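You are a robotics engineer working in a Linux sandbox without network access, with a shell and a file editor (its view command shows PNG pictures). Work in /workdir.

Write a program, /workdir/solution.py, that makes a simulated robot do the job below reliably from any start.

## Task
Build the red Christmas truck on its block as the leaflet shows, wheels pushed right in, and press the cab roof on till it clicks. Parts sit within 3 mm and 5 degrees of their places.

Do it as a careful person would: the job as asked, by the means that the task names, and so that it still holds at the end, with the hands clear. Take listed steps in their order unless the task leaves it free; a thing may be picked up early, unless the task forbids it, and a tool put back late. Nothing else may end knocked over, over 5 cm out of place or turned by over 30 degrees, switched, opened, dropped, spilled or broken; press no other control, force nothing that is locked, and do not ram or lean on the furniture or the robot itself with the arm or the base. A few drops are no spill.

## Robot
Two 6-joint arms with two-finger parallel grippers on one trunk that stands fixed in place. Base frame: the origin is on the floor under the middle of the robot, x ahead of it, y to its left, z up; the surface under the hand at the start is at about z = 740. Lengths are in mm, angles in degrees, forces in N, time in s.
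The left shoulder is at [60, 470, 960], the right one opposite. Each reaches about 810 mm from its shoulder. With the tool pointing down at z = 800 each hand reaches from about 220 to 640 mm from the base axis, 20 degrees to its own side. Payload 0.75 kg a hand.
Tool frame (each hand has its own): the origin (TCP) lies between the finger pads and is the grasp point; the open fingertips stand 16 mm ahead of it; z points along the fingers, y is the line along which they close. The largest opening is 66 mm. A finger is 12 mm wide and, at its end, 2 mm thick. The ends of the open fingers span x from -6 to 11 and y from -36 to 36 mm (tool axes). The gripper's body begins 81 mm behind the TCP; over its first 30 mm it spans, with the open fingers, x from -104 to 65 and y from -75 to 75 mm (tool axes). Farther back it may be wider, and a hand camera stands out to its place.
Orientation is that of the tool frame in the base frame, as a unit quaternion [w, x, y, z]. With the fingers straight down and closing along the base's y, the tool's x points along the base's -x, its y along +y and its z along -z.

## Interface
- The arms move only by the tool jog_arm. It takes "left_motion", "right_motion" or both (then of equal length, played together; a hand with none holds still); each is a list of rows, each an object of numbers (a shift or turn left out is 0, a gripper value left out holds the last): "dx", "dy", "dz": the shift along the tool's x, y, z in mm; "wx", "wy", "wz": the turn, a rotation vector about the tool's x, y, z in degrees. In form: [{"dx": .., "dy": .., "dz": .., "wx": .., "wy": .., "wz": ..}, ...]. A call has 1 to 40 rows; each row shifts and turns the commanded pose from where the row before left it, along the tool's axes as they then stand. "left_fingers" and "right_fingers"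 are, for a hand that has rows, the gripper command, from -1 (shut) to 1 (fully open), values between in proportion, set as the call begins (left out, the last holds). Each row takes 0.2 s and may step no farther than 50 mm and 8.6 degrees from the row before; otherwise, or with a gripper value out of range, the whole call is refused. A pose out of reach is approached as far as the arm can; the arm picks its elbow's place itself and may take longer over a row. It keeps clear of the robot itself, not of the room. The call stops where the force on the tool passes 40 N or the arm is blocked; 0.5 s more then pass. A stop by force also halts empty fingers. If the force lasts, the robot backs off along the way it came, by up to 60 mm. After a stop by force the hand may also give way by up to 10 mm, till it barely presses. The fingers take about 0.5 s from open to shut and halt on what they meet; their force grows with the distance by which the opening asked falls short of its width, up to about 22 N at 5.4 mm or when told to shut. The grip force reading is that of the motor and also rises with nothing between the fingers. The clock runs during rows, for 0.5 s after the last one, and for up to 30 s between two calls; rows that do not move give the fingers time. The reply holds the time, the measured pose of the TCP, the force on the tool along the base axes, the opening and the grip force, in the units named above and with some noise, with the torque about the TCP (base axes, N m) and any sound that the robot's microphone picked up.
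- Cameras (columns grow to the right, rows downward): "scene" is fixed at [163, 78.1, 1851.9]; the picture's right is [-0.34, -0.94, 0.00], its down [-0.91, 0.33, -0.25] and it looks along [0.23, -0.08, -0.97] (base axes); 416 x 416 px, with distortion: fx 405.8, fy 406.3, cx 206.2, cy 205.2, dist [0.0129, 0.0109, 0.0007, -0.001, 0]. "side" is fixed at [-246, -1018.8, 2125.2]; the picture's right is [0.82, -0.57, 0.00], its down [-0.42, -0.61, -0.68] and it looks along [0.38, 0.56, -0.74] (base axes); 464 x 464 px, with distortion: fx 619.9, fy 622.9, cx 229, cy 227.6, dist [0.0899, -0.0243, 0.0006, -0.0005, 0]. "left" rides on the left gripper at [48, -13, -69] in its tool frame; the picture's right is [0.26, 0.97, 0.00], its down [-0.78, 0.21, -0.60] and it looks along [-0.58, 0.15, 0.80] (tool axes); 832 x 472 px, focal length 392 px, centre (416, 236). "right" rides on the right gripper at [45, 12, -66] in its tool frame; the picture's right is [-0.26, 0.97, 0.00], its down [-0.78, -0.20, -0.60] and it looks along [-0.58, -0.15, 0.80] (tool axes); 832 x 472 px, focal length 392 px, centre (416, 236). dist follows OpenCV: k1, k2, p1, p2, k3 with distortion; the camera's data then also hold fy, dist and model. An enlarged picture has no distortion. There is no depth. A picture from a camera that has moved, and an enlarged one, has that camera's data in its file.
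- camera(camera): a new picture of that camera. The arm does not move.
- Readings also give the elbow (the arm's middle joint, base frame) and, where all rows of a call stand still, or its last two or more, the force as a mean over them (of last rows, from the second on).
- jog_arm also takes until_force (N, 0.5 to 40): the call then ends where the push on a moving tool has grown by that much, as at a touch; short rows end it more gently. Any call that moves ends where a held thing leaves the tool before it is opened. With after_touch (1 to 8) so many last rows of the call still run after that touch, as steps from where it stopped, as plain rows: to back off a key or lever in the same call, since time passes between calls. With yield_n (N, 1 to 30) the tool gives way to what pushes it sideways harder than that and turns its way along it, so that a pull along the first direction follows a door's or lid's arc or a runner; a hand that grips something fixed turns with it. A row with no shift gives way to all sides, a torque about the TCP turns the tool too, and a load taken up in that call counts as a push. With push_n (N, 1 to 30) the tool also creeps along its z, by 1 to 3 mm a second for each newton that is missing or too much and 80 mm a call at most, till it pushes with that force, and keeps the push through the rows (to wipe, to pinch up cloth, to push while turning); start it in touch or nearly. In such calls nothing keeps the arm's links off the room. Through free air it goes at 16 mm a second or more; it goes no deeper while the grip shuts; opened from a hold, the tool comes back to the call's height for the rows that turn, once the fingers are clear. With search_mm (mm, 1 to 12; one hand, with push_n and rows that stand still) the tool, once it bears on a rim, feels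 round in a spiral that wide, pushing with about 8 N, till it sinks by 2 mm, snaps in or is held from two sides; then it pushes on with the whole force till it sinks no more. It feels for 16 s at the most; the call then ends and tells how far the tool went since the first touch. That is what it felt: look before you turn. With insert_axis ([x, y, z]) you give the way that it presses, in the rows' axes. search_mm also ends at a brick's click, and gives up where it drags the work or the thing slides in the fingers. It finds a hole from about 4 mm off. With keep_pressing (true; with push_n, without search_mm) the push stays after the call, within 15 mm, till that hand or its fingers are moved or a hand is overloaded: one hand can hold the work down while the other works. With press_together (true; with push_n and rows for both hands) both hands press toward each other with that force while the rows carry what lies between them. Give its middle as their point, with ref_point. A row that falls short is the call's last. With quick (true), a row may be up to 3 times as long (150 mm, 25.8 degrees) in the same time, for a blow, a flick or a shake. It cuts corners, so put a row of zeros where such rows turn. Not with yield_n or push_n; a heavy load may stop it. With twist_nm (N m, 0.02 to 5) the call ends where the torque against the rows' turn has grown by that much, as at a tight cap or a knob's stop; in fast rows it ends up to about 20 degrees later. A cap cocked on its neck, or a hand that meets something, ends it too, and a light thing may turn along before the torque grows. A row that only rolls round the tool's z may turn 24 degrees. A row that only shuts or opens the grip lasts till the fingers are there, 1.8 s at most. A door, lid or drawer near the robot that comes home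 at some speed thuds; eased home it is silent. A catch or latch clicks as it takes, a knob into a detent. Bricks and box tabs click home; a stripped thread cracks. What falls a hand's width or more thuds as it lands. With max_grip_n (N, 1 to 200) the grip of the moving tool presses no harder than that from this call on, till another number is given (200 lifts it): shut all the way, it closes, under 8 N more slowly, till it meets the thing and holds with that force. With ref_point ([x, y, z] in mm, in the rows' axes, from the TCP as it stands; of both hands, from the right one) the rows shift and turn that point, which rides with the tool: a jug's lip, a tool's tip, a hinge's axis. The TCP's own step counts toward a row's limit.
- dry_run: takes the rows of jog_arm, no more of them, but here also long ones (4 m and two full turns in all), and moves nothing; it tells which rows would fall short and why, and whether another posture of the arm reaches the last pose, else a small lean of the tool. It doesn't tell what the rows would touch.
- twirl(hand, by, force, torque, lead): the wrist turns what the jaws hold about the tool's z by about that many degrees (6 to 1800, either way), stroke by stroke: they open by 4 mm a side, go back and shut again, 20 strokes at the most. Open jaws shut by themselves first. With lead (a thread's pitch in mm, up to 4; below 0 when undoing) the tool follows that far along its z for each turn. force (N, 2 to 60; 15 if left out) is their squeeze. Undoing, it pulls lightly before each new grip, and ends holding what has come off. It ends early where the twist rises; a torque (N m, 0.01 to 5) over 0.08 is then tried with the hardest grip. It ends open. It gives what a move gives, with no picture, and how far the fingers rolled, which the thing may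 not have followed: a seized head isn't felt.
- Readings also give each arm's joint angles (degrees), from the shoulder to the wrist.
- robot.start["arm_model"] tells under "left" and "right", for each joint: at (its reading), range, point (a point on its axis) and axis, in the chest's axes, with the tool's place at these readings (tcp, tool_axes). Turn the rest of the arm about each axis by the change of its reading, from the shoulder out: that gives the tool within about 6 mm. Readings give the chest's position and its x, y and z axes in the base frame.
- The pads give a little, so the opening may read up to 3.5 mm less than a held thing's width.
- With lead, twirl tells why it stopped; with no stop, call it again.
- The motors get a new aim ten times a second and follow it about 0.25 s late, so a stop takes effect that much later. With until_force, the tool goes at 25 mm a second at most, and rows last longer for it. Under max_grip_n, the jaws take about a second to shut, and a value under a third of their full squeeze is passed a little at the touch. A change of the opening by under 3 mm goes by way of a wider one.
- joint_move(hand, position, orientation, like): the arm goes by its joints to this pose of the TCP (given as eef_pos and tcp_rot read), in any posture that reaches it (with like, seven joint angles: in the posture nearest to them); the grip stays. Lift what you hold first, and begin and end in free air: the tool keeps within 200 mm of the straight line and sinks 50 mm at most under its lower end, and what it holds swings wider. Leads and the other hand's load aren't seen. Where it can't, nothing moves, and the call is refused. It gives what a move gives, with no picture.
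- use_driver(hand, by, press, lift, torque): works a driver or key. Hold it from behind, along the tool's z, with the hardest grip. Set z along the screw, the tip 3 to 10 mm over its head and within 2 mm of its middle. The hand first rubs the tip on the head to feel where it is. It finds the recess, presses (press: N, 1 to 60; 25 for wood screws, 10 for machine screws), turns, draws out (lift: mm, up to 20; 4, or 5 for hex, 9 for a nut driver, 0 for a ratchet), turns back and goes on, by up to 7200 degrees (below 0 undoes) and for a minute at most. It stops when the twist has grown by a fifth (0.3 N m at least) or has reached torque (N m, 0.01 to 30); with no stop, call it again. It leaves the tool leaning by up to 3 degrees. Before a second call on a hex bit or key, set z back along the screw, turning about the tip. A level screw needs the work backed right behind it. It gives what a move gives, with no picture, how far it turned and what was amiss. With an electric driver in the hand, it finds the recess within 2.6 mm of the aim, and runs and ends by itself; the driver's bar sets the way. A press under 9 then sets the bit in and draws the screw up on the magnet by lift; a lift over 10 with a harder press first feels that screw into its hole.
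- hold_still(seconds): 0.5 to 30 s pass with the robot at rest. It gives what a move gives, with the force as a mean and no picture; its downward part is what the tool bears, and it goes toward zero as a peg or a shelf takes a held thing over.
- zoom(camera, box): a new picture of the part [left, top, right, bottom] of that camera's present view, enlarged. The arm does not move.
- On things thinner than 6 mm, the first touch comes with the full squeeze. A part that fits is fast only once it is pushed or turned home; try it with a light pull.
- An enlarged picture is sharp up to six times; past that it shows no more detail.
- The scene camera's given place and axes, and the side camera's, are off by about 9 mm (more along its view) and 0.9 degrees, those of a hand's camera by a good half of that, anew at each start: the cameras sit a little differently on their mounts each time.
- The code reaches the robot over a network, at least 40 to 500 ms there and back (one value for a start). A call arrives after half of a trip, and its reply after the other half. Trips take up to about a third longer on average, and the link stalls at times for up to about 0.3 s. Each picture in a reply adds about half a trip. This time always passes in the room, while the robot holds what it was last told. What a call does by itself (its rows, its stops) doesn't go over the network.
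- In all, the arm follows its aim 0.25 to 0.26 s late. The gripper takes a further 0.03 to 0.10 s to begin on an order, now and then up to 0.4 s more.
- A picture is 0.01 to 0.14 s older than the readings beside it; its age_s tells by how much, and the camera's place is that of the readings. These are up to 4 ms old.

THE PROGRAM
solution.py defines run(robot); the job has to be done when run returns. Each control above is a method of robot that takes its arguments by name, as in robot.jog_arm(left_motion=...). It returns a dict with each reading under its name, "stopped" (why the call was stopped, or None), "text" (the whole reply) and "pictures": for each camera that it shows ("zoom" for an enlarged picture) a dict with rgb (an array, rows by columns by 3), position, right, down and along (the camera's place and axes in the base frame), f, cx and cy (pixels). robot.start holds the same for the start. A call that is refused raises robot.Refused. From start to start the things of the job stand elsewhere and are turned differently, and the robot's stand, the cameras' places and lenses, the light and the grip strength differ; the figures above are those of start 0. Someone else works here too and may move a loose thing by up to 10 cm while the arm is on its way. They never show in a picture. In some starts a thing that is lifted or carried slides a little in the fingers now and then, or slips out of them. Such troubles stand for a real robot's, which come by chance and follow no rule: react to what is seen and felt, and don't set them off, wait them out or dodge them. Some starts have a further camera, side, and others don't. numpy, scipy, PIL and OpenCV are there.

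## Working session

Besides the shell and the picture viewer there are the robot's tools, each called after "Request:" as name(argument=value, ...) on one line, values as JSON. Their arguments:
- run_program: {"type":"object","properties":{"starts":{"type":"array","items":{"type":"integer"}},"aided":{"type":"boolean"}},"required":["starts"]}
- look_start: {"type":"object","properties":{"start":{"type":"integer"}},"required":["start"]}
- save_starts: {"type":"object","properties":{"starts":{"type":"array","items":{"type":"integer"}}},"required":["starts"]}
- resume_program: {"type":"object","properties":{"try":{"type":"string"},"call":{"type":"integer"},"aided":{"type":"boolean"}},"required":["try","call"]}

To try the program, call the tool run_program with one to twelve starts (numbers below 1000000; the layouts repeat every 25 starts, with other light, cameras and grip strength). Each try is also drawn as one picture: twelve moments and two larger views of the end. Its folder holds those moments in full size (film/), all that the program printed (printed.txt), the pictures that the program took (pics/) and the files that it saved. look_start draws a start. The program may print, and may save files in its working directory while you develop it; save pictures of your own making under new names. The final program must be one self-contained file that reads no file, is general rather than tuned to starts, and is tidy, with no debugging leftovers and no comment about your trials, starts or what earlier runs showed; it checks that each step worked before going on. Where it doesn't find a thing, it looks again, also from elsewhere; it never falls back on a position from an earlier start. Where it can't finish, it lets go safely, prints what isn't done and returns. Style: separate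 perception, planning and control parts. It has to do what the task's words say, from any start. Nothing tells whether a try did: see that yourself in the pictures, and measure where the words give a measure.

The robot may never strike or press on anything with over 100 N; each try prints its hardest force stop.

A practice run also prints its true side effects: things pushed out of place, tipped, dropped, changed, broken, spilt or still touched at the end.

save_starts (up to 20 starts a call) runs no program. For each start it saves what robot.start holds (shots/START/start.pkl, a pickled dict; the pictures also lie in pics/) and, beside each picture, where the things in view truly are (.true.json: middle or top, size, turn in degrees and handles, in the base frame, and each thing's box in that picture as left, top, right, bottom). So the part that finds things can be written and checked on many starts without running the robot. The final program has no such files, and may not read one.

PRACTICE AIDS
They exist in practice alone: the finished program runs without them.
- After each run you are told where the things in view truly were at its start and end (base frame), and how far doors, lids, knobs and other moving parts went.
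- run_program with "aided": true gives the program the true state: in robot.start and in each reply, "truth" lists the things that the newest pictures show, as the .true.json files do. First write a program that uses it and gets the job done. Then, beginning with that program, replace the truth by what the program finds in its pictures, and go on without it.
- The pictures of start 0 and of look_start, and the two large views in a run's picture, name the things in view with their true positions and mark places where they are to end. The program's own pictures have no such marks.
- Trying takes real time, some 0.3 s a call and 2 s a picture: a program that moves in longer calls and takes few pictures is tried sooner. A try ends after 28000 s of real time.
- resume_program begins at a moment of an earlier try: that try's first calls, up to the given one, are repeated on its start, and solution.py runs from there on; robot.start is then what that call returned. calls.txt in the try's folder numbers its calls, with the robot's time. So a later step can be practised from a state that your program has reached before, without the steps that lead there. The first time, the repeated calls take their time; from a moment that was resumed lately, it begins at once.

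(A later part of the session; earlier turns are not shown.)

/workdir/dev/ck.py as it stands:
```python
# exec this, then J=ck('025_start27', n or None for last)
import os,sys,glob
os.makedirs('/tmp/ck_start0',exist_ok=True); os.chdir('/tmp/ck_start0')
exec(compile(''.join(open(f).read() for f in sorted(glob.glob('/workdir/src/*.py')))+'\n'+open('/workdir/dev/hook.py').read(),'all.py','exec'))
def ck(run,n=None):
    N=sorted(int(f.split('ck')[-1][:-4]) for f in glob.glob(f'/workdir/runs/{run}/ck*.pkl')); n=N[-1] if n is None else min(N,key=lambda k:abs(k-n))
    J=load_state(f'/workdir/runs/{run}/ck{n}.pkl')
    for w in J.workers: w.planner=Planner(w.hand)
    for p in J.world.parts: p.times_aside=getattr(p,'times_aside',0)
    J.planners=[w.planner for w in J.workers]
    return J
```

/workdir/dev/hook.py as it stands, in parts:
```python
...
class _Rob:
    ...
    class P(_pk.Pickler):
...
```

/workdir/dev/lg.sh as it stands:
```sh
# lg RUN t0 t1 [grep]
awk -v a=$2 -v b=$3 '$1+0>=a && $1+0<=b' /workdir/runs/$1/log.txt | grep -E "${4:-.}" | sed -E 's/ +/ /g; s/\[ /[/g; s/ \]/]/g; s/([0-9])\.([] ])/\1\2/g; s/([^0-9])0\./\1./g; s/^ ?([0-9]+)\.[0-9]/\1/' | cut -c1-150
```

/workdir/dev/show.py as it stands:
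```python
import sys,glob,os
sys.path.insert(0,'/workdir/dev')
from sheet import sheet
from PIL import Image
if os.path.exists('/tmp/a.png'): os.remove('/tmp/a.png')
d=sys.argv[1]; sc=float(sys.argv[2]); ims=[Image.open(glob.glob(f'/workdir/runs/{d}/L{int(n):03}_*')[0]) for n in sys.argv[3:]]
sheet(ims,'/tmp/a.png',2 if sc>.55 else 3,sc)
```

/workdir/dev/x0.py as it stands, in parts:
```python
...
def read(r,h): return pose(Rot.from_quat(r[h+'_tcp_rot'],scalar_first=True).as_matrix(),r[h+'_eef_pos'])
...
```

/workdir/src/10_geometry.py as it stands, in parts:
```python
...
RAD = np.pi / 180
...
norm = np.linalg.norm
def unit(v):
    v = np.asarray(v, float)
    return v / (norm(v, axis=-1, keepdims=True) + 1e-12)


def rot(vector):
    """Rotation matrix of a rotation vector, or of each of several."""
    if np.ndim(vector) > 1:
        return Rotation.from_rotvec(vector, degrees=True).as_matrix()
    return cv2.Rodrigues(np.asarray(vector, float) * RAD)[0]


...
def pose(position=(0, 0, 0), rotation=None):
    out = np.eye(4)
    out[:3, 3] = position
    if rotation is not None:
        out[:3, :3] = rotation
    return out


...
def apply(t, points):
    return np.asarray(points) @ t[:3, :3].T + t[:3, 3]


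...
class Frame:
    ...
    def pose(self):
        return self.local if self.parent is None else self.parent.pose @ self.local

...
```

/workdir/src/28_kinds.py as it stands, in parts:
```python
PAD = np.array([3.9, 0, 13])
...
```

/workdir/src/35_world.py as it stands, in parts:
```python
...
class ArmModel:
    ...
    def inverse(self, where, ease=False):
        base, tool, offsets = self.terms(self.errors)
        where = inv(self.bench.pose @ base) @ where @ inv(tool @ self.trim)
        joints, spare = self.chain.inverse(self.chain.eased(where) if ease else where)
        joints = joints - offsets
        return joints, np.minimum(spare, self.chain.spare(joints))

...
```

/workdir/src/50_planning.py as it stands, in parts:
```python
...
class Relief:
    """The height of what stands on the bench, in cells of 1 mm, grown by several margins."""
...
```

```bash
cd /workdir && cat src/65_skills.py && cat src/28_kinds.py
```

```text
class Worker:
    """What one arm can do, guided by its camera: take, put down, fit and press."""

    TRIALS = ((0, 0), (0, 0), (1, 0), (-1, 0), (0, 1), (0, -1), (2, 0), (-2, 0), (0, 2), (0, -2))
    TIP = PAD + 3 * Z

    def __init__(self, robot, world, eyes, hand):
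        self.world, self.eyes, self.hand = world, eyes, hand
        self.arm, self.planner = Arm(robot, world, hand), Planner(hand)
        self.partner, self.is_parked, self.is_helping = None, False, False

    def relief(self, *but):
        return Relief([body for body in self.world.things if body not in (*but, self.hand.held)])

    def _relief_with_partner(self):
        """The other arm is given a wide berth."""
        others = [] if self.partner.is_parked else self.partner.hand.bodies
        return Relief([body for body in self.world.things if body is not self.hand.held]
                      + [Body(body.name, body.shape, pose((x, y, 20)) @ body.pose)
                         for body in others for x in (-15, 15) for y in (-15, 15)])

    def _travel(self, goal, opening=None):
        """Goes to a pose by a clear way. The fingers don't move till they have room."""
        hand, relief = self.hand, self._relief_with_partner()
        for _ in range(3):
            route = self.planner.route(relief, self.arm.postures(goal), max(hand.opening, opening or 0))
            if opening is not None and abs(opening - hand.opening) > 1:
                roomy = np.argmax(np.min([self.planner.room(relief, hand.model.forward(route), between)
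                                          for between in np.linspace(hand.opening, opening, 4)], 0) >= 8)
                if roomy:
                    self.arm.travel(route[:roomy + 1])
                    route = np.vstack([route[roomy:], route[-1]])
            self.arm.travel(route, opening)
            if self.arm.miss() < Arm.FAR_OFF:
                return
        raise Mishap(f"the {hand.side} arm fell short of its goal")

    def go(self, goal, opening=None):
        self.partner.park()
        self.is_parked = False
        self._travel(goal, opening)

    def park(self):
        """Waits beside the bench, out of the way and out of the scene camera's view."""
        if not self.is_parked:
            sign = self.hand.sign
            self._travel(pose(self.hand.model.shoulder + (270, 150 * sign, 40), rot(29 * sign * Z) @ rot(180 * Y)))
            self.is_parked, self.is_helping = True, False

    def aim(self, target, wish):
        """Points the camera at a spot from about this direction. Tells whether the arm could."""
        if not self.is_helping:
            self.partner.park()
        hand, relief = self.hand, self._relief_with_partner()
        eye, sight = hand.camera.local[:3, 3], hand.camera.local[:3, :3] @ unit((0, -0.2, 1))
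        for distance in VIEW_DISTANCE + 25 * self.is_helping + np.array([0, 30, 60, 90]):
            goal = self.planner.pointing(relief, eye + distance * sight, target, sight, wish, WIDEST)
            if goal is not None and self.planner.room(relief, [goal], WIDEST, hand.held)[0] >= 12:
                self.is_parked = False
                self._travel(goal, None if hand.held else WIDEST)
                return True
        return False

    def view(self, target, wish, subject):
        """Looks at a spot. Tells whether the subject showed."""
        return self.aim(target, wish) and self.eyes.look(self.hand, subject)

    def watch(self, shift=0.4, lean=1.0):
        """Measures how the held part sits, with the other hand's camera first if it is near.

        Tells whether it showed.
        """
        part, seen = self.hand.held, False
        if self.hand.opening < 2:
            raise Mishap(f"the {part.name} has slipped out of the fingers")
        part.loosen_in_grip(shift, lean)
        for worker in (self.partner, self):
            if not worker.is_parked:
                seen |= self.eyes.look(worker.hand, None if seen else part)
        return seen

    def lend_an_eye(self, part):
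        """Comes to look at the part in the other hand, whose own camera may see it only edge-on."""
        screens, used = self.world.things + self.partner.hand.bodies, []
        part.loosen_in_grip(1, 3)
        for _ in range(2):
            used.append(clearest_sight(part, screens, self.hand.model.shoulder, used))
            self.is_helping = True
            seen = self.view(part.middle, used[-1], part)
            self.is_helping = not self.is_parked
            if seen:
                return True
        return False

    def pick(self, part, carry):
        hand, arm = self.hand, self.arm
        grip, opening = carry.pick_grip, min(carry.width + PICK_PLAY, WIDEST)
        planned = part.pose @ grip
        way = self.planner.way_out(self.relief(part), planned, opening, part)
        self.go(pose(STAND_OFF * way) @ planned, opening)
        for distance, step in ((18, 10), (0, 6)):
            part.loosen(0.7, 0.5, 0.5, 0.7)
            if not self.eyes.look(hand, part):
                self.world.forget(part)
                raise Mishap(f"the {part.name} is no longer where it was")
            moved, turned = gap(planned, part.pose @ grip)
            if moved > 6 or turned > 7:
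                raise Mishap(f"the {part.name} lies otherwise than it seemed")
            arm.line(pose(distance * way) @ part.pose @ grip, step, free=distance > 0, exact=True)
        part.failed_grips.append(grip)
        part.loosen(2, 1, 3, 4)
        if 1.2 < arm.miss() < 8:
            arm.line(part.pose @ grip, free=False, exact=True)
        if arm.miss() > 5:
            raise Mishap(f"the fingers met something on the way to the {part.name}")
        arm.grip()
        if not max(2, carry.width - 6) < hand.opening < carry.width + 6:
            raise Mishap(f"the fingers missed the {part.name}")
        rise = 30 * Z
        for seat in self.world.seats:
            if seat.kind is part.kind and seat.holds(part.pose):
                self.world.jostle_truck()
                rise = -seat.way * (seat.depth + 6)
        part.attach(hand.tool)
        part.settle_in_grip(carry.square_grip)
        hand.held = part
        arm.line(pose(rise) @ hand.tool.pose, 6)
        self.watch(1.5, 6)
        part.failed_grips.pop()

    def back_away(self, body):
        hand = self.hand
        way = self.planner.way_out(self.relief(body), hand.tool.pose, hand.opening, body)
        self.arm.line(pose(STAND_OFF * way) @ hand.tool.pose, 8)

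    def let_go(self, part, play=RELEASE_PLAY):
        self.hand.held = None
        self.arm.set_fingers(self.hand.opening + play)
        self.back_away(part)

    def put_down(self, wish=None):
        """Sets the held part down on the board, in the wished pose if the grip allows it."""
        part, relief = self.hand.held, self.relief()
        goal = self.planner.rest_goal(relief, wish)
        if goal is None:
            raise Mishap(f"there is no way to put the {part.name} down")
        self.go(pose(20 * Z) @ goal @ inv(part.local))
        self.watch()
        self.arm.line(pose(5 * Z) @ goal @ inv(part.local), 6)
        self.arm.creep(pose(-0.7 * Z) @ goal @ inv(part.local))
        part.attach(None)
        self.let_go(part, PICK_PLAY)
        part.loosen(1.5, 1, 2, 2)
        if not self.eyes.look(self.hand, part):
            self.world.forget(part)

    def fit(self, seat):
        """Puts the held part into its seat and lets go of it."""
        arm, world, part = self.arm, self.world, self.hand.held
        arm.heard_click = self.partner.arm.heard_click = False
        trials = enumerate(self.TRIALS)
        if not any(self._insert(seat, trials) for _ in range(4)):
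            raise Mishap(f"the {part.name} won't go into its place")
        if part.kind in PRESS_FORCES:
            arm.push(PRESS_FORCES[part.kind] * seat.way, part.local[:3, 3])
        else:
            arm.relax()
        self.partner.park()
        world.seat_part(seat, part)
        self.let_go(part)
        world.jostle_truck()
        seat.expect_sliding()

    def _insert(self, seat, trials):
        """Brings the held part over its seat, lines it up by sight and slides it in.

        Tells whether it went in. If it shifts in the fingers first, its way in must be chosen anew.
        """
        hand, arm, world, part = self.hand, self.arm, self.world, self.hand.held
        relief = self.relief()
        entry = self.planner.best_goal(relief, entries(seat))
        if entry is None:
            raise Mishap(f"the {part.name} is held so that it won't go in")
        inside = seat.depth - seat.misfit(entry)[0]
        entry, as_held = inv(seat.pose) @ entry, part.local
        across = [X, np.cross(seat.way, X)]

        def tool_at(depth, aside=(0, 0)):
            shift = (depth - inside) * seat.way + np.dot(aside, across)
            return pose(shift) @ seat.pose @ entry @ inv(part.local)

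        hover, is_near = 2.5 if seat.kind is WHEEL else 4, False
        for trial, aside in trials:
            if world.chassis.doubt > (2.5 if is_near else 1.5):
                self.view(world.chassis.middle, -Z, world.chassis)
                is_near = False
            needs_eye, seen = seat.kind in (GRILLE, TAILGATE, RAIL, TREE), True
            if not is_near:
                self.go(pose(self.planner.way_in(relief, tool_at(-hover), 55 * needs_eye)) @ tool_at(-hover))
                seen = self.watch()
            if self.partner.is_parked and (trial > 1 or needs_eye or not seen):
                seen |= self.partner.lend_an_eye(part)
            if not seen:
                raise Mishap(f"the {part.name} isn't seen in the fingers")
            if max(gap(as_held, part.local)) > 8:
                return False
            if not is_near:
                above = pose(self.planner.way_in(relief, tool_at(-hover))) @ tool_at(-hover, aside)
                arm.line(above, exact=True)
                is_near = arm.creep(tool_at(-hover, aside), lag=6)
                if not is_near:
                    arm.line(above, 6)
                    world.jostle_truck(0.4)
                    continue
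            self.watch(0.2, 0.5)
            if max(gap(as_held, part.local)) > 8:
                return False
            arm.land(tool_at(-hover, aside), seat.way, apply(part.local, part.kind.guides))
            if self._slide_in(tool_at(0, aside), seat, seat.depth if part.kind in PRESS_FORCES else inside):
                world.jostle_truck()
                self.watch(0.8, 2)
                proud, beside, _ = seat.misfit(part.pose)
                if proud < seat.depth - 3 and beside < 4:
                    return True
            else:
                world.jostle_truck(0.4)
                part.loosen_in_grip(0.4, 1)
            proud = seat.misfit(part.pose)[0]
            arm.line(pose(-seat.way * max(seat.depth + hover - proud, hover)) @ hand.tool.pose, 5)
        return False

    def _slide_in(self, mouth, seat, wanted):
        """Feels for the seat with the held part, and slides it in so deep. Tells whether it entered."""
        foot = self.hand.held.local[:3, 3]
        for probe in (4, 6.5):
            self.arm.creep(pose(probe * seat.way) @ mouth, lag=8, exact=True)
            if (apply(self.hand.tool.pose, foot) - apply(mouth, foot)) @ seat.way > 2.8:
                if wanted + 1.5 > probe:
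                    self.arm.creep(pose((wanted + 1.5) * seat.way) @ mouth, exact=True)
                return True
        return False

    def _touch(self, point, way, beyond):
        """Sets the tips of the shut fingers against a point. Returns the pose from which they came."""
        start = self.planner.pointing(self.relief(), self.TIP, point - 7 * way, Z, unit(way - 1.3 * Z), 0)
        if start is None:
            raise Mishap("there is no room for the fingertips")
        self.go(pose(15 * Z - 5 * way) @ start, 0)
        self.eyes.look(self.hand)
        self.arm.line(start, 6, exact=True)
        self.arm.creep(pose((7 + beyond) * way) @ start)
        return start

    def press(self, seat):
        """Presses a part home with the tips of the shut fingers."""
        part = seat.part
        start = self._touch(apply(part.pose, part.kind.button), seat.way, 2 + seat.misfit(part.pose)[0])
        self.arm.push(PRESS_FORCES.get(part.kind, 5) * seat.way, self.TIP)
        self.arm.line(start, 4)
        self.world.jostle_truck()
        seat.expect_sliding()

    def board_grip(self):
        """The best grip on the wheel chocks of this arm's side, or None if all are hemmed in."""
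        tools, _, costs = map(np.array, zip(*pinches(CHOCKS * (1, self.hand.sign, 1), X, CHOCK_WIDTH,
                                                     (-20, -10, 0, 10, 20), SKEWS)))
        best = self.planner.best_of(self.relief(), tools, CHOCK_WIDTH + PICK_PLAY, costs)
        return None if best is None else tools[best]

    def hold_board(self):
        hand, grip = self.hand, self.board_grip()
        if grip is None:
            raise Mishap("there is no room to take hold of the board")
        self.is_parked, self.is_helping = False, not self.partner.is_parked
        for height in (50, 20):
            self._travel(pose(height * Z) @ grip, CHOCK_WIDTH + PICK_PLAY)
            self.eyes.look(hand)
        self.arm.line(pose(10 * Z) @ grip, 4, exact=True)
        self.arm.line(grip, 4, free=False, exact=True)
        self.arm.grip()
        if abs(hand.opening - CHOCK_WIDTH) > 3.5:
            raise Mishap("the fingers missed the board's chock")

    def release_board(self):
        self.arm.relax()
        self.arm.set_fingers(CHOCK_WIDTH + PICK_PLAY)
        self.arm.line(pose(30 * Z) @ self.hand.tool.pose, 8)

    def recover(self):
        """After a mishap: puts down what is still held, or else opens and backs away."""
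        hand = self.hand
        if self.is_parked or self.is_helping:
            return self.park()
        self.world.jostle_truck()
        for _ in range(3):
            if hand.held and hand.opening > 2:
                try:
                    self.arm.line(pose(8 * Z) @ hand.tool.pose)
                    self.watch(1.5, 6)
                    return self.put_down()
                except Mishap as mishap:
                    print(f"Then {mishap}.")
        pads = apply(hand.tool.pose, PAD)
        nearest = min([self.world.chassis, *self.world.parts],
                      key=lambda body: body.shape.distance(apply(inv(body.pose), pads[None]))[0])
        if hand.held:
            self.world.forget(hand.held)
            hand.held = None
        if self.arm.is_shut:
            self.arm.set_fingers(hand.opening + PICK_PLAY)
        if pads[2] < TALLEST_LOOSE + DECK:
            self.back_away(nearest)


PAD = np.array([3.9, 0, 13])
WIDEST = 66.0
DECK = 36.0
LEANS = tuple(range(-70, 71, 10))
FINE_LEANS = tuple(range(-65, 66, 5))
ALL_ROUND = tuple(range(-180, 180, 15))
FRAIL = 8
SKEWS, ASKEW = (-5, 0, 5), (0, -10, 10, -20, 20)


def pinches(points, closing, width, leans=LEANS, skews=(0,), cost=0.0, up=Z, depth=0.0):
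    """Ways to grip across `closing` at these points: (tool pose in the part, width, cost).

    The tool comes from `up`, leans about the closing line and is skewed out of square with it.
    The point lies `depth` behind the pads.
    """
    out = []
    for point, lean, skew, side in itertools.product(points, leans, skews, (1, -1)):
        z = rot(lean * closing) @ -up
        tool = pose(point, np.stack([np.cross(side * closing, z), side * closing, z], 1))
        out.append((tool @ turn(skew * X) @ pose(depth * Z - PAD), width, cost + 0.25 * abs(skew)))
    return out


class Kind:
    """One sort of part: its shape, the turns that leave it the same, its grips and its rests.

    `grips` has a row for each way to hold it and a column for each of those turns. A thin part
    squares itself up between the pads, so `takes` adds columns in which it is taken askew. A
    rest is the part's own direction that points up, with a cost for putting it down like that.
    `button` is where a fingertip may press it home. A frail grip serves only to turn it over.
    `lookalike` is a turn after which it is easily taken for the same.
    """

    def __init__(self, name, shape, axis, folds, grips, rests, button, askew=(0,), lookalike=None):
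        self.name, self.shape, self.axis, self.rests, self.button = name, shape, axis, rests, button
        self.lookalike = lookalike
        self.is_round = folds > 2
        self.guides = ([shape.high * axis] if axis is Y else
                       [(0.7 * x, 0.5 * y, shape.low[2]) for x, y, _ in (shape.low, shape.high)])
        self.twins = np.array([turn(axis * 360 * k / folds) for k in range(folds)])
        tools, self.widths, self.costs = (np.array(column) for column in zip(*grips))
        self.grips = self.twins @ tools[:, None]
        self.takes = np.hstack([self.grips @ pose(PAD, rot(skew * X)) @ pose(-PAD) for skew in askew])
        self.take_costs = np.repeat(0.4 * np.abs(askew), folds)


def wheel_kind():
    grips = pinches([(0, -8.5, 0)], X, 46, leans=range(-90, 91, 10), depth=3)
    grips += pinches([(0, -6.5, 0)], X, 46, leans=range(-90, -19, 10), cost=3)
    grips = [(tool, width, cost + 4 * abs(tool[1, 2] - 0.4)) for tool, width, cost in grips]
    return Kind("wheel", wheel_shape(), Y, 24, grips, [(Z, 2), (Y, 0)], (0, -15, 0))


def hood_kind():
    grips = (pinches([(-28, 0, 19)], Y, 50, cost=1)
             + pinches([(0, 0, 27.5)], Y, 49, leans=(-10, 0, 10), cost=7))
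    return Kind("hood", hood_shape(), Z, 2, grips, [(Z, 0)], (0, 0, 37.5), (0, -10, 10))


def cab_kind():
    grips = (pinches([(0, 0, 55)], X, 56, leans=ALL_ROUND)
             + pinches([(0, y, 55) for y in (-22, 22)], X, 56, cost=3))
    return Kind("cab", cab_shape(), Z, 2, grips, [(Z, 0)], (0, 0, 80), (0, -10, 10))


def roof_kind():
    grips = (pinches([(0, 0, 8)], X, 57.4, leans=ALL_ROUND)
             + pinches([(0, 25, 8)], X, 57.4, cost=3))
    return Kind("roof", roof_shape(), Z, 2, grips, [(Z, 0)], (0, 0, 14))


def plate_kind(name, shape):
    half, top = shape.high[1:]
    grips = pinches([(0, 0, top - 6)], Y, 2 * half, skews=(-10, 0, 10), cost=1)
    for y in (7 - half, 0, half - 7):
        grips += pinches([(0, y, top - 5)], X, 5.8, leans=FINE_LEANS, skews=SKEWS, cost=abs(y) / 20)
    for side in (1, -1):
        grips += pinches([(3.8 * side, 0, top - 5)], Y, 2 * half, leans=side * np.arange(45, 91, 5), cost=3)
    return Kind(name, shape, Z, 1, grips, [(X, 0), (-X, 0), (Z, 2)], (0, 0, top))


def bed_side_kind():
    grips = (pinches([(0, -15, 5)], X, 62.5, leans=range(-180, 180, 10), cost=FRAIL)
             + pinches([(x, 0, 17) for x in (-40, 40)], Z, 34, leans=ALL_ROUND, up=Y, cost=2))
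    for out in rot(np.outer((0, -30, 30, -50, 50), Y)) @ Z:
        grips += pinches([31 * out + (0, -17, -10)], out, 6.5, leans=range(-50, 51, 10), up=-Y, cost=FRAIL)
    for x in (-50, -38, 0, 38, 50):
        grips += pinches([(x, 0, 26 if x else 30)], Y, 13.8, leans=FINE_LEANS, skews=SKEWS,
                         cost=(x / 45) ** 2)
    return Kind("bed side", bed_side_shape(), Z, 1, grips, [(Z, 0), (-Y, 0)], (0, 0, 34), ASKEW)


def rail_kind():
    grips = (pinches([(x, 5.8, 31.7) for x in (-42, 42)], X, 9.6, leans=range(-70, -19, 5), cost=FRAIL, depth=1.2)
             + pinches([(x, 5.8, 1.9) for x in (-42, 42)], X, 9.6, leans=range(-150, -119, 10), cost=FRAIL, depth=2)
             + pinches([(x, 0.5, 17.5) for x in (-26, 0, 26)], Z, 22.7, up=Y, cost=1)
             + pinches([(42, 0, 25)], Y, 11.6, leans=FINE_LEANS, skews=SKEWS, cost=1))
    for x in (0, 26):
        grips += pinches([(x, 0, 24)], Y, 5.8, leans=FINE_LEANS, skews=SKEWS, cost=x / 50)
    return Kind("stake rail", rail_shape(), Z, 2, grips, [(Z, 2), (Y, 0), (-Z, 9)], (0, 0, 29), ASKEW,
                pose(35 * Z, rot(180 * X)))


def tree_kind():
    grips = (pinches([(0, 0, 50)], X, 33, leans=range(0, 151, 10), depth=5)
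             + pinches([(0, 0, 74)], X, 25, leans=range(0, 121, 10), depth=5, cost=1))
    return Kind("tree", tree_shape(), Z, 24, grips, [(Z, 0), (unit((1, 0, -0.114)), 4)], None)


KINDS = (WHEEL, CAB, HOOD, ROOF, GRILLE, BED_SIDE, TAILGATE, TREE, RAIL) = (
    wheel_kind(), cab_kind(), hood_kind(), roof_kind(), plate_kind("grille", grille_shape()),
    bed_side_kind(), plate_kind("tailgate", tailgate_shape()), tree_kind(), rail_kind())
PRESS_FORCES = {WHEEL: 6, ROOF: 14}
WEIGHTS = {CAB: 2.6, HOOD: 0.9, ROOF: 0.5, BED_SIDE: 0.4}
HOLDERS = {GRILLE: [pose((-25, 245, 2))], TAILGATE: [pose((45, 260, 2))],
           RAIL: [pose((100, y, 16)) for y in (195, -195)], TREE: [pose((130, y, 2)) for y in (265, -265)]}
CHOCKS, CHOCK_WIDTH = np.array([(x, 135, 4.6) for x in (-155, -115, -75, -35)]), 6.7


class Seat(Frame):
    """A part's place on the truck. The part goes in along `way`, guided for the last `depth`."""

    def __init__(self, name, kind, local, chassis, depth, on=None):
        super().__init__(local, chassis)
        self.name, self.kind, self.depth, self.on = name, kind, depth, on
        self.on_host = None if on is None else inv(on.local) @ local
        self.part, self.is_done, self.has_clicked = None, False, False
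        self.presses = self.rejections = 0

    @property
    def way(self):
        return self.pose[:3, :3] @ (Y if self.kind is WHEEL else -Z)

    def expect_sliding(self):
        """The part has been let go or pressed, so it may be anywhere between where it was and home."""
        part, (proud, _, turned) = self.part, self.misfit(self.part.pose)
        home = min(self.pose @ self.kind.twins, key=lambda twin: gap(twin, part.pose)[1])
        part.pose = pose(-0.3 * max(proud, 0) * self.way) @ home
        slide = np.r_[self.way @ part.pose[:3, :3], 0, 0, 0] * (0.8 + 0.4 * abs(proud))
        part.spread = part.spread + np.outer(slide, slide)
        part.loosen(0.6, 0.3, 1 + 0.7 * turned, 1)

    def misfit(self, where):
        """For a part at this pose: how far it stands proud, how far aside, and how far turned."""
        local, middle = inv(self.pose) @ where, self.kind.shape.middle
        offset = apply(where, middle) - apply(self.pose, middle)
        if self.kind.is_round:
            turned = angle(local[:3, :3] @ self.kind.axis, self.kind.axis)
        else:
            turned = norm(rotvec(local @ self.kind.twins), axis=1).min()
        return -offset @ self.way, norm(np.cross(offset, self.way)), turned

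    def holds(self, where):
        """Whether a part at this pose has entered it, if only part of the way."""
        proud, beside, turned = self.misfit(where)
        return -3 < proud < self.depth - 1.5 and beside < 4 and turned < 12


def truck_seats(chassis):
    """The seats in the order of the leaflet."""
    sides = (("left", 1, rot(180 * Z)), ("right", -1, np.eye(3)))
    wheels = [Seat(f"{end} {name} wheel", WHEEL, pose((x, 42 * sign, -9), facing), chassis, 22)
              for end, x, order in (("front", -82, 1), ("rear", 72, -1)) for name, sign, facing in sides[::order]]
    cab = Seat("cab", CAB, pose((-17, 0, 0)), chassis, 12)
    beds = [Seat(f"{name} bed side", BED_SIDE, pose((72, 35 * sign, 0), facing), chassis, 12)
            for name, sign, facing in sides]
    return [*wheels, cab, Seat("hood", HOOD, pose((-82, 0, 0)), chassis, 12),
            Seat("roof", ROOF, pose((-17, 0, 72)), chassis, 8, on=cab),
            Seat("grille", GRILLE, pose((-122, 0, -10)), chassis, 10), *beds,
            Seat("tailgate", TAILGATE, pose((122, 0, -10)), chassis, 10),
            Seat("rear tree", TREE, pose((98, 0, -9)), chassis, 9),
            Seat("front tree", TREE, pose((46, 0, -9)), chassis, 9),
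            *[Seat(f"{name} stake rail", RAIL, bed.local @ pose(32.2 * Z), chassis, 13.5, on=bed)
              for (name, _, _), bed in zip(sides, beds)]]
```

```bash
cd /workdir && bash dev/lg.sh 032_start104 1260 1310; cat src/60_control.py; for f in runs/0{29,30,31,32}*/printed.txt; do grep -H "left the tool" $f | cut -c6-110; done
```

```text
1261 L142 inspect b.82 t.1 c.00/.5 
1267 L143 inspect b.00 t.1 c.00/.5 
1267 INSPECT L145 3s tree [329 -253 12] up[-1 0 .1] .79 -> tree [329 -254 12] up[-.9 .5 .1] .79
1267 == rear tree .6s tree [289 298 41] cost 4 l w25 tilt40 gaze10 skew30 spare23 at[2 -3 70] short0/0
1282 L146 pick b.79 t.3 c.00/.5 True .69/1.8 [.1 .2 .5 -.1 .1 -1.7]
1284 L147 pick b.79 t.3 c.00/.5 True .72/1.4 [.1 -.4 -.1 .1 0 .7]
1292 grip 23.8 [-1.9 -.4 .6]
1295 TEXT ['stopped in row 9 (left hand): the held thing left the tool; the commanded pose is now the measured one']
1295 MISHAP the left arm was stopped: stopped in row 9 (left hand): the held thing left the tool; the commanded pose is now the measured one
1299 CK 581
1305 BENCH [-.3 -.2 0] [0 0 .1] [95.9 -.5 0]
1305 SURVEY L148 3s lost ['stake rail [-120 -195 40] up[-0 .2 1] .19'] new ['tree? [379 181 10] up[.4 -.9 -.1] .71', 'stake rail? [-125 -213 6] up[0 -


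# ======================================================================================
# Control
# ======================================================================================

class Mishap(Exception):
    """A step went wrong; the message tells how."""


def sag_and_friction(chain, joints):
    """By how much each joint's command must lead it to bear the arm, and how much more to move it."""
    waist, shoulder, elbow = joints[:3] * RAD
    tool = chain.forward(joints)
    outward = tool[:2, 2] @ (np.cos(waist), np.sin(waist))
    on_elbow = 3.38 * np.sin(shoulder + elbow) + 0.75 * outward
    on_shoulder = 5.85 * np.sin(shoulder) + on_elbow
    on_wrist = chain.axes(joints)[1][3:] @ np.cross(tool[:3, 2], Z)
    return (np.r_[0, -0.166 * on_shoulder, -0.14 * on_elbow, on_wrist * (0.58, 0.15, 0)],
            np.array([0.1, 0.2 + 0.08 * abs(on_shoulder), 0.24, 0.03, 0.03, 0.06]))


class Arm:
    """Moves one hand so that its soft joints end up where they are wanted."""

    FAR_OFF = 9
    ROW, STILL = ("dx", "dy", "dz", "wx", "wy", "wz"), {"dx": 0.0}
    GIVE = 1 / np.array([43, 265, 227, 78, 90, 10.4]) / RAD

    def __init__(self, robot, world, hand):
        self.robot, self.world, self.hand = robot, world, hand
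        self.reply = robot.start
        self.aim, self.aim_is_known = None, False
        self.extra_lead, self.trim = np.zeros((2, 6)), np.zeros(6)
        self.wanted, self.sense = hand.joints, np.zeros(6)
        self.heard_click = self.is_shut = False

    def _give(self, joints, force, point=(0, 0, 0)):
        """The lead of each joint with which a point of the tool exerts this force."""
        force = force @ self.hand.model.forward(joints)[:3, :3]
        jacobian = self.hand.chain.jacobian(joints)
        return self.GIVE * (force @ jacobian[:3] / RAD + np.cross(point, force) @ jacobian[3:]) / 1000

    def _lead(self, joints, sense):
        sag, friction = sag_and_friction(self.hand.chain, joints)
        if self.hand.held:
            load = self._give(joints, WEIGHTS.get(self.hand.held.kind, 0.2) * Z)
            sag, friction = sag + load, friction + np.abs(load) * (0, 0.55, 0.2, 0, 0, 0)
        falling, rising = self.extra_lead
        return sag + sense * friction + (rising + falling) / 2 + sense * (rising - falling) / 2

    def take(self, reply):
        self.reply = reply
        for hand in self.world.hands:
            hand.take(reply)
        for sound in re.findall(r"snap|click|pop", " ".join(re.findall(r"heard:.*", reply["text"]))):
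            self.heard_click = sound != "pop"
        if reply["stopped"]:
            self.aim_is_known, self.wanted = False, self.hand.joints
            raise Mishap(f"the {self.hand.side} arm was stopped: {reply['stopped']}")

    def _anchor(self):
        """Rows are relative, so the robot's commanded pose is first set to a known one."""
        hand = self.hand
        self.aim = hand.chain.forward(hand.joints + self._lead(hand.joints, 0))
        quaternion = np.roll(Rotation.from_matrix(self.aim[:3, :3]).as_quat(), 1)
        try:
            reply = self.robot.joint_move(hand=hand.side, position=self.aim[:3, 3].tolist(),
                                          orientation=quaternion.tolist(),
                                          like=list(self.reply[f"{hand.side}_joint angles"]))
            self.aim_is_known = not reply["stopped"]
        except self.robot.Refused:
            pass

    def _rows(self, commands):
        for target in self.hand.chain.forward(np.array(commands)):
            distance, turning = gap(self.aim, target)
            for left in range(int(max(distance / 46, turning / 8.3)) + 1, 0, -1):
                twist = twist_between(self.aim, target) / left
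                twist = np.r_[twist[:3].round(1), twist[3:].round(2)]
                self.aim = twisted(self.aim, twist)
                yield dict(zip(self.ROW, twist.tolist()))

    def _jog(self, rows, opening=None, **options):
        side = self.hand.side
        if opening is not None:
            self.is_shut = opening == 0
            options[f"{side}_fingers"] = float(np.clip(2 * opening / WIDEST - 1, -1, 1))
        for first in range(0, len(rows), 40):
            self.take(self.robot.jog_arm(**{f"{side}_motion": rows[first:first + 40]}, **options))

    def rows_through(self, postures, exact=False, start=None):
        """The rows that run through these joint readings, one to a row.

        The first row takes up the friction and the last one lets some of it go. The robot ignores
        what is left of an aim below a millimetre, so an exact move shakes the roll all along,
        which makes it work each aim out afresh.
        """
        if not self.aim_is_known:
            self._anchor()
        postures = np.vstack([self.hand.joints if start is None else start, postures])
        senses = np.clip(np.diff(postures, axis=0) / 0.01, -1, 1)
        self.wanted, self.sense = postures[-1], senses[-1]
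        commands = [joints + self._lead(joints, sense) for joints, sense in zip(postures, [senses[0], *senses])]
        commands += commands[-1:] * (round(np.interp(self.wanted[2], (25, 50), (9, 3))) if exact else 1)
        commands += [self.wanted + self._lead(self.wanted, (0.7, 0.5, 0.7, 1, 1, 1) * self.sense)]
        commands = np.array(commands) + self.trim
        if exact:
            commands[:-1, 5] += 1.3 * (-1) ** np.arange(len(commands) - 1)
        return list(self._rows(commands))

    def follow(self, postures, opening=None, free=True, exact=False, start=None):
        """Runs through these joint readings. A free move refines the leads."""
        if free:
            self.trim = np.zeros(6)
        self._jog(self.rows_through(postures, exact, start), opening)
        if free and self.miss() > self.FAR_OFF:
            self.aim_is_known = False
        elif free and exact:
            miss = np.clip(self.wanted - self.hand.joints, -0.4, 0.4)
            share = (0.3 + 0.15 * np.outer((-1, 1), self.sense)) * np.abs(self.sense)
            self.extra_lead = np.clip(self.extra_lead + share * miss, -0.25, 0.25)

    def miss(self):
        return gap(self.hand.model.forward(self.wanted), self.hand.tool.pose)[0]

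    def travel(self, route, opening=None):
        """Follows a planned route at a brisk pace that eases off at both ends."""
        fine = np.vstack([np.linspace(a, b, int(np.abs(b - a).max()) + 2)
                          for a, b in zip(route, route[1:])])
        tools = self.hand.chain.forward(fine)
        twists = twist_between(tools[:-1], tools[1:])
        run = np.r_[0, np.cumsum(np.maximum(norm(twists[:, :3], axis=1) / 34, norm(twists[:, 3:], axis=1) / 7))]
        pace = np.ones(int(run[-1]) + 3)
        pace[[0, -1]] = 0.4
        marks = np.cumsum(pace) * run[-1] / pace.sum()
        self.follow(np.stack([np.interp(marks, run, column) for column in fine.T], 1), opening)

    def postures(self, tools):
        if np.ndim(tools) == 3:
            return np.array([self.postures(tool) for tool in tools])
        joints, spare = self.hand.model.inverse(tools, ease=True)
        if spare < -1:
            raise Mishap(f"the {self.hand.side} arm can't reach")
        return joints

    def line(self, goal, step=10, opening=None, free=True, exact=False):
        """Moves the tool straight to a pose."""
        here = self.hand.tool.pose
        distance, turning = gap(here, goal)
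        count = int(max(distance / step, turning / (0.5 * step))) + 1
        self.follow(self.postures([blend(here, goal, (k + 1) / count) for k in range(count)]),
                    opening, free, exact)

    def land(self, goal, way, points):
        """Brings these points of the tool in line with their goals, as seen along `way`.

        Short run-ups set the joints' friction; the wrist, which has none, trims what is left.
        """
        hand = self.hand
        joints, back = self.postures([goal, pose(-3 * way) @ goal])
        least = (0.15, 0.15, 0.15, 0.3, 0.3, 0.5)
        run_up = np.where(joints > back, 1, -1) * np.maximum(np.abs(joints - back), least)
        self.wanted = joints

        def miss():
            offset = apply(hand.tool.pose, points) - apply(goal, points)
            return offset - np.outer(offset @ way, way)

        for _ in range(3):
            self.follow([joints - run_up, joints - 1.2 * run_up, joints - run_up / 2, joints], exact=True)
            if norm(miss(), axis=1).max() < 1.2 and abs(self.lag(way)) < 1.5:
                break
        for _ in range(2):
            if norm(miss(), axis=1).max() > 0.3:
                nudged = hand.model.forward(hand.joints + 0.1 * np.eye(6)[3:])
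                slopes = (apply_all(nudged, points) - apply(hand.tool.pose, points)) / 0.1
                slopes = (slopes - 0.7 * (slopes @ way)[..., None] * way).reshape(3, -1)
                self.trim[3:] -= np.linalg.solve(slopes @ slopes.T + 0.6 * np.eye(3), slopes @ miss().ravel())
                self.follow([joints], free=False, exact=True, start=joints - 0.006 * np.sign(run_up))

    def lag(self, way):
        return (self.hand.model.forward(self.wanted) - self.hand.tool.pose)[:3, 3] @ way

    def creep(self, goal, lag=4, exact=False):
        """Goes on to a pose in short stages. Tells whether it got there without being held up."""
        start = self.hand.model.forward(self.wanted)
        distance, way = gap(start, goal)[0], unit(goal[:3, 3] - start[:3, 3])
        stages = int(distance / 10) + 1
        rows = int(distance / stages / (1.1 if exact else 2.5)) + 1
        for shares in np.linspace(0, 1, rows * stages + 1)[1:].reshape(stages, rows):
            self.follow(self.postures([blend(start, goal, share) for share in shares]),
                        free=False, exact=exact, start=self.wanted)
            if self.lag(way) > lag and not exact:
                self.follow([self.wanted], free=False, exact=True, start=self.wanted - 0.01 * self.sense)
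            if self.lag(way) > lag:
                return False
        return True

    def push(self, force, point):
        """Leans on what a point of the tool touches, through the give of the joints, and eases off."""
        joints = self.hand.joints
        lead = self._give(joints, force, point)
        self.follow([joints + share * lead for share in (0.4, 0.8, 1)], free=False)
        self.relax()

    def bearing(self, tool, force):
        """The posture to ask for, so that the pads exert this force at this pose."""
        joints = self.postures(tool)
        return joints + self._give(joints, force, PAD)

    def relax(self):
        self.follow([self.hand.joints], free=False)

    def set_fingers(self, opening, rows=2, **options):
        self._jog([self.STILL] * rows, opening, **options)

    def grip(self):
        self.set_fingers(0, max_grip_n=8)
        self.set_fingers(0, 1, max_grip_n=200)


def drag(arms, shift, force):
    """Both arms slide what they hold between them, each with about this force, in one even move."""
    count = int(np.clip(norm(shift) / 2.5, 4, 28))
    run = np.r_[0, 0, 0, (1 - np.cos(np.linspace(0.3, np.pi, count))) / 2, 1, 1, 1]
    effort = np.r_[0.3, 0.6, np.ones(count + 2), 0.5, 0]
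    motions = {f"{arm.hand.side}_motion": arm.rows_through(
        [arm.bearing(pose(far * shift) @ arm.hand.tool.pose, hard * force) for far, hard in zip(run, effort)])
        for arm in arms}
    longest = max(map(len, motions.values()))
    reply = arms[0].robot.jog_arm(**{name: rows + [Arm.STILL] * (longest - len(rows))
                                     for name, rows in motions.items()})
    try:
        arms[0].take(reply)
    finally:
        arms[1].take(reply)
030_start49/printed.txt:At the hood: the left arm was stopped: stopped in row 9 (left hand): the held thi
030_start49/printed.txt:At the right bed side: the right arm was stopped: stopped in row 11 (right hand):
032_start104/printed.txt:At the rear tree: the left arm was stopped: stopped in row 9 (left hand): the he
032_start110/printed.txt:At the right stake rail: the left arm was stopped: stopped in row 9 (left hand):
```

```bash
cd /workdir && grep -n "def tree_shape" -A10 src/25_kit.py; grep -n "def finger_shape" -A14 src/*.py | cut -d- -f3- | head -50; cat > /tmp/t.py <<'EOF'
exec(open('/workdir/dev/ck.py').read())
J=ck('032_start104',700); W=J.world; w=J.workers[0]; P=w.planner; h=w.hand
t=[p for p in W.loose if p.kind is TREE][0]; print(t.pose.round(2), h.model.shoulder, 'leaflet',W.leaflet.pose[:3,3], W.leaflet.shape.low, W.leaflet.shape.high)
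R=Relief([b for b in W.things if b is not t])
out=unit((t.middle-h.model.shoulder)*(1,1,0)); print('dist',norm((t.middle-h.model.shoulder)[:2]), norm((t.pose[:3,3]-h.model.shoulder)[:2]))
for tilt in range(0,76,10):
  for roll in (0,90,180,270):
    z=np.sin(tilt*RAD)*out-np.cos(tilt*RAD)*Z; y=np.cross(Z,out); Rr=np.stack([np.cross(y,z),y,z],1)@rot(roll*Z)
    ds=np.arange(600,900,2); T=np.array([pose((h.model.shoulder*(1,1,0)+d*out+8*Z),Rr)@pose(-PAD) for d in ds])
    j,s=h.model.inverse(T); ok=s>0.5
    if ok.any():
        k=np.nonzero(ok)[0][-1]; print(tilt,roll,ds[k],j[k].round(),'body low',apply(T[k],P.body_cloud)[:,2].min().round(),end=' | ')
  print()
EOF
python /tmp/t.py; python dev/show.py 032_start104 0.7 147 148 149 150
```

```text
93:def tree_shape():
94-    tiers = ([(24, 19), (32, 19), (50, 9.2)], [(46, 16.5), (54, 16.5), (72, 7.4)],
95-             [(68.5, 12.5), (79, 12.5), (100, 2)])
96-    return Shape([lathe((0, 0, 0), Z, [(0, 10.8), (24, 10.8)], BARK)]
97-                 + [lathe((0, 0, 0), Z, tier, GREEN) for tier in tiers])
98-
99-
100-def finger_corners(side, levels):
101-    return [(x, side * y, z) for z, xs, ys in levels for x in xs for y in ys]
102-
103-
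src/25_kit.py:104:def finger_shape(side, margin=0.0):
    """One finger in tool axes, shut. It is a wedge whose inner face leans in towards the tip."""
    m = margin
    wedge = [(16 + m, (-1.1 - m, 8.9 + m), (-m, 1.6 + m)), (-45, (-22.8 - m, 20.8 + m), (5.9 - m, 28.8 + m))]
    root = [wedge[1], (-53, (-29, 26), (6, 32)), (-62, (-29, 26), (6, 33)), (-81, (-23, 19), (8, 33))]
    return Shape([Solid(finger_corners(side, levels), ROBOT) for levels in (wedge, root)])
[[  0.3  -0.1   0.9 332.6]
 [ -0.9   0.    0.3 166. ]
 [ -0.1  -1.   -0.1  14. ]
 [  0.    0.    0.    1. ]] [-368.3  471.7  211.2] leaflet [476.8 -32.7  -9. ] [-130. -210.    0.] [130. 210. 290.]
dist 802.6089530623454 764.7086456494391

10 0 632 [-21.  81.  18.   1.  72.  -4.] body low 76.0 | 10 90 634 [-22.  80.  19.   2.  71.  86.] body low 82.0 | 10 270 636 [-21.  81.  18.   1.  72. -94.] body low 85.0 | 
20 0 666 [-21.  80.  20.   1.  60.  -4.] body low 63.0 | 20 90 668 [-22.  80.  21.   2.  59.  85.] body low 68.0 | 20 270 670 [-21.  80.  20.   1.  60. -94.] body low 68.0 | 
30 0 696 [-21.  80.  24.   1.  47.  -4.] body low 48.0 | 30 90 700 [-22.  81.  23.   2.  47.  85.] body low 50.0 | 30 270 700 [-21.  80.  24.   1.  46. -94.] body low 50.0 | 
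40 0 722 [-21.  80.  27.   1.  33.  -4.] body low 32.0 | 40 90 724 [-22.  80.  27.   2.  33.  85.] body low 30.0 | 40 180 644 [-21.  62.  67.   3.  12. 174.] body low 27.0 | 40 270 724 [-21.  80.  28.   1.  32. -93.] body low 30.0 | 
50 0 740 [-21.  80.  32.   1.  18.  -4.] body low 14.0 | 50 90 740 [-22.  80.  33.   3.  17.  84.] body low 9.0 | 50 180 720 [-21.  75.  46.   3.  10. 174.] body low 0.0 | 50 270 742 [-21.  81.  32.   0.  17. -93.] body low 9.0 | 
```

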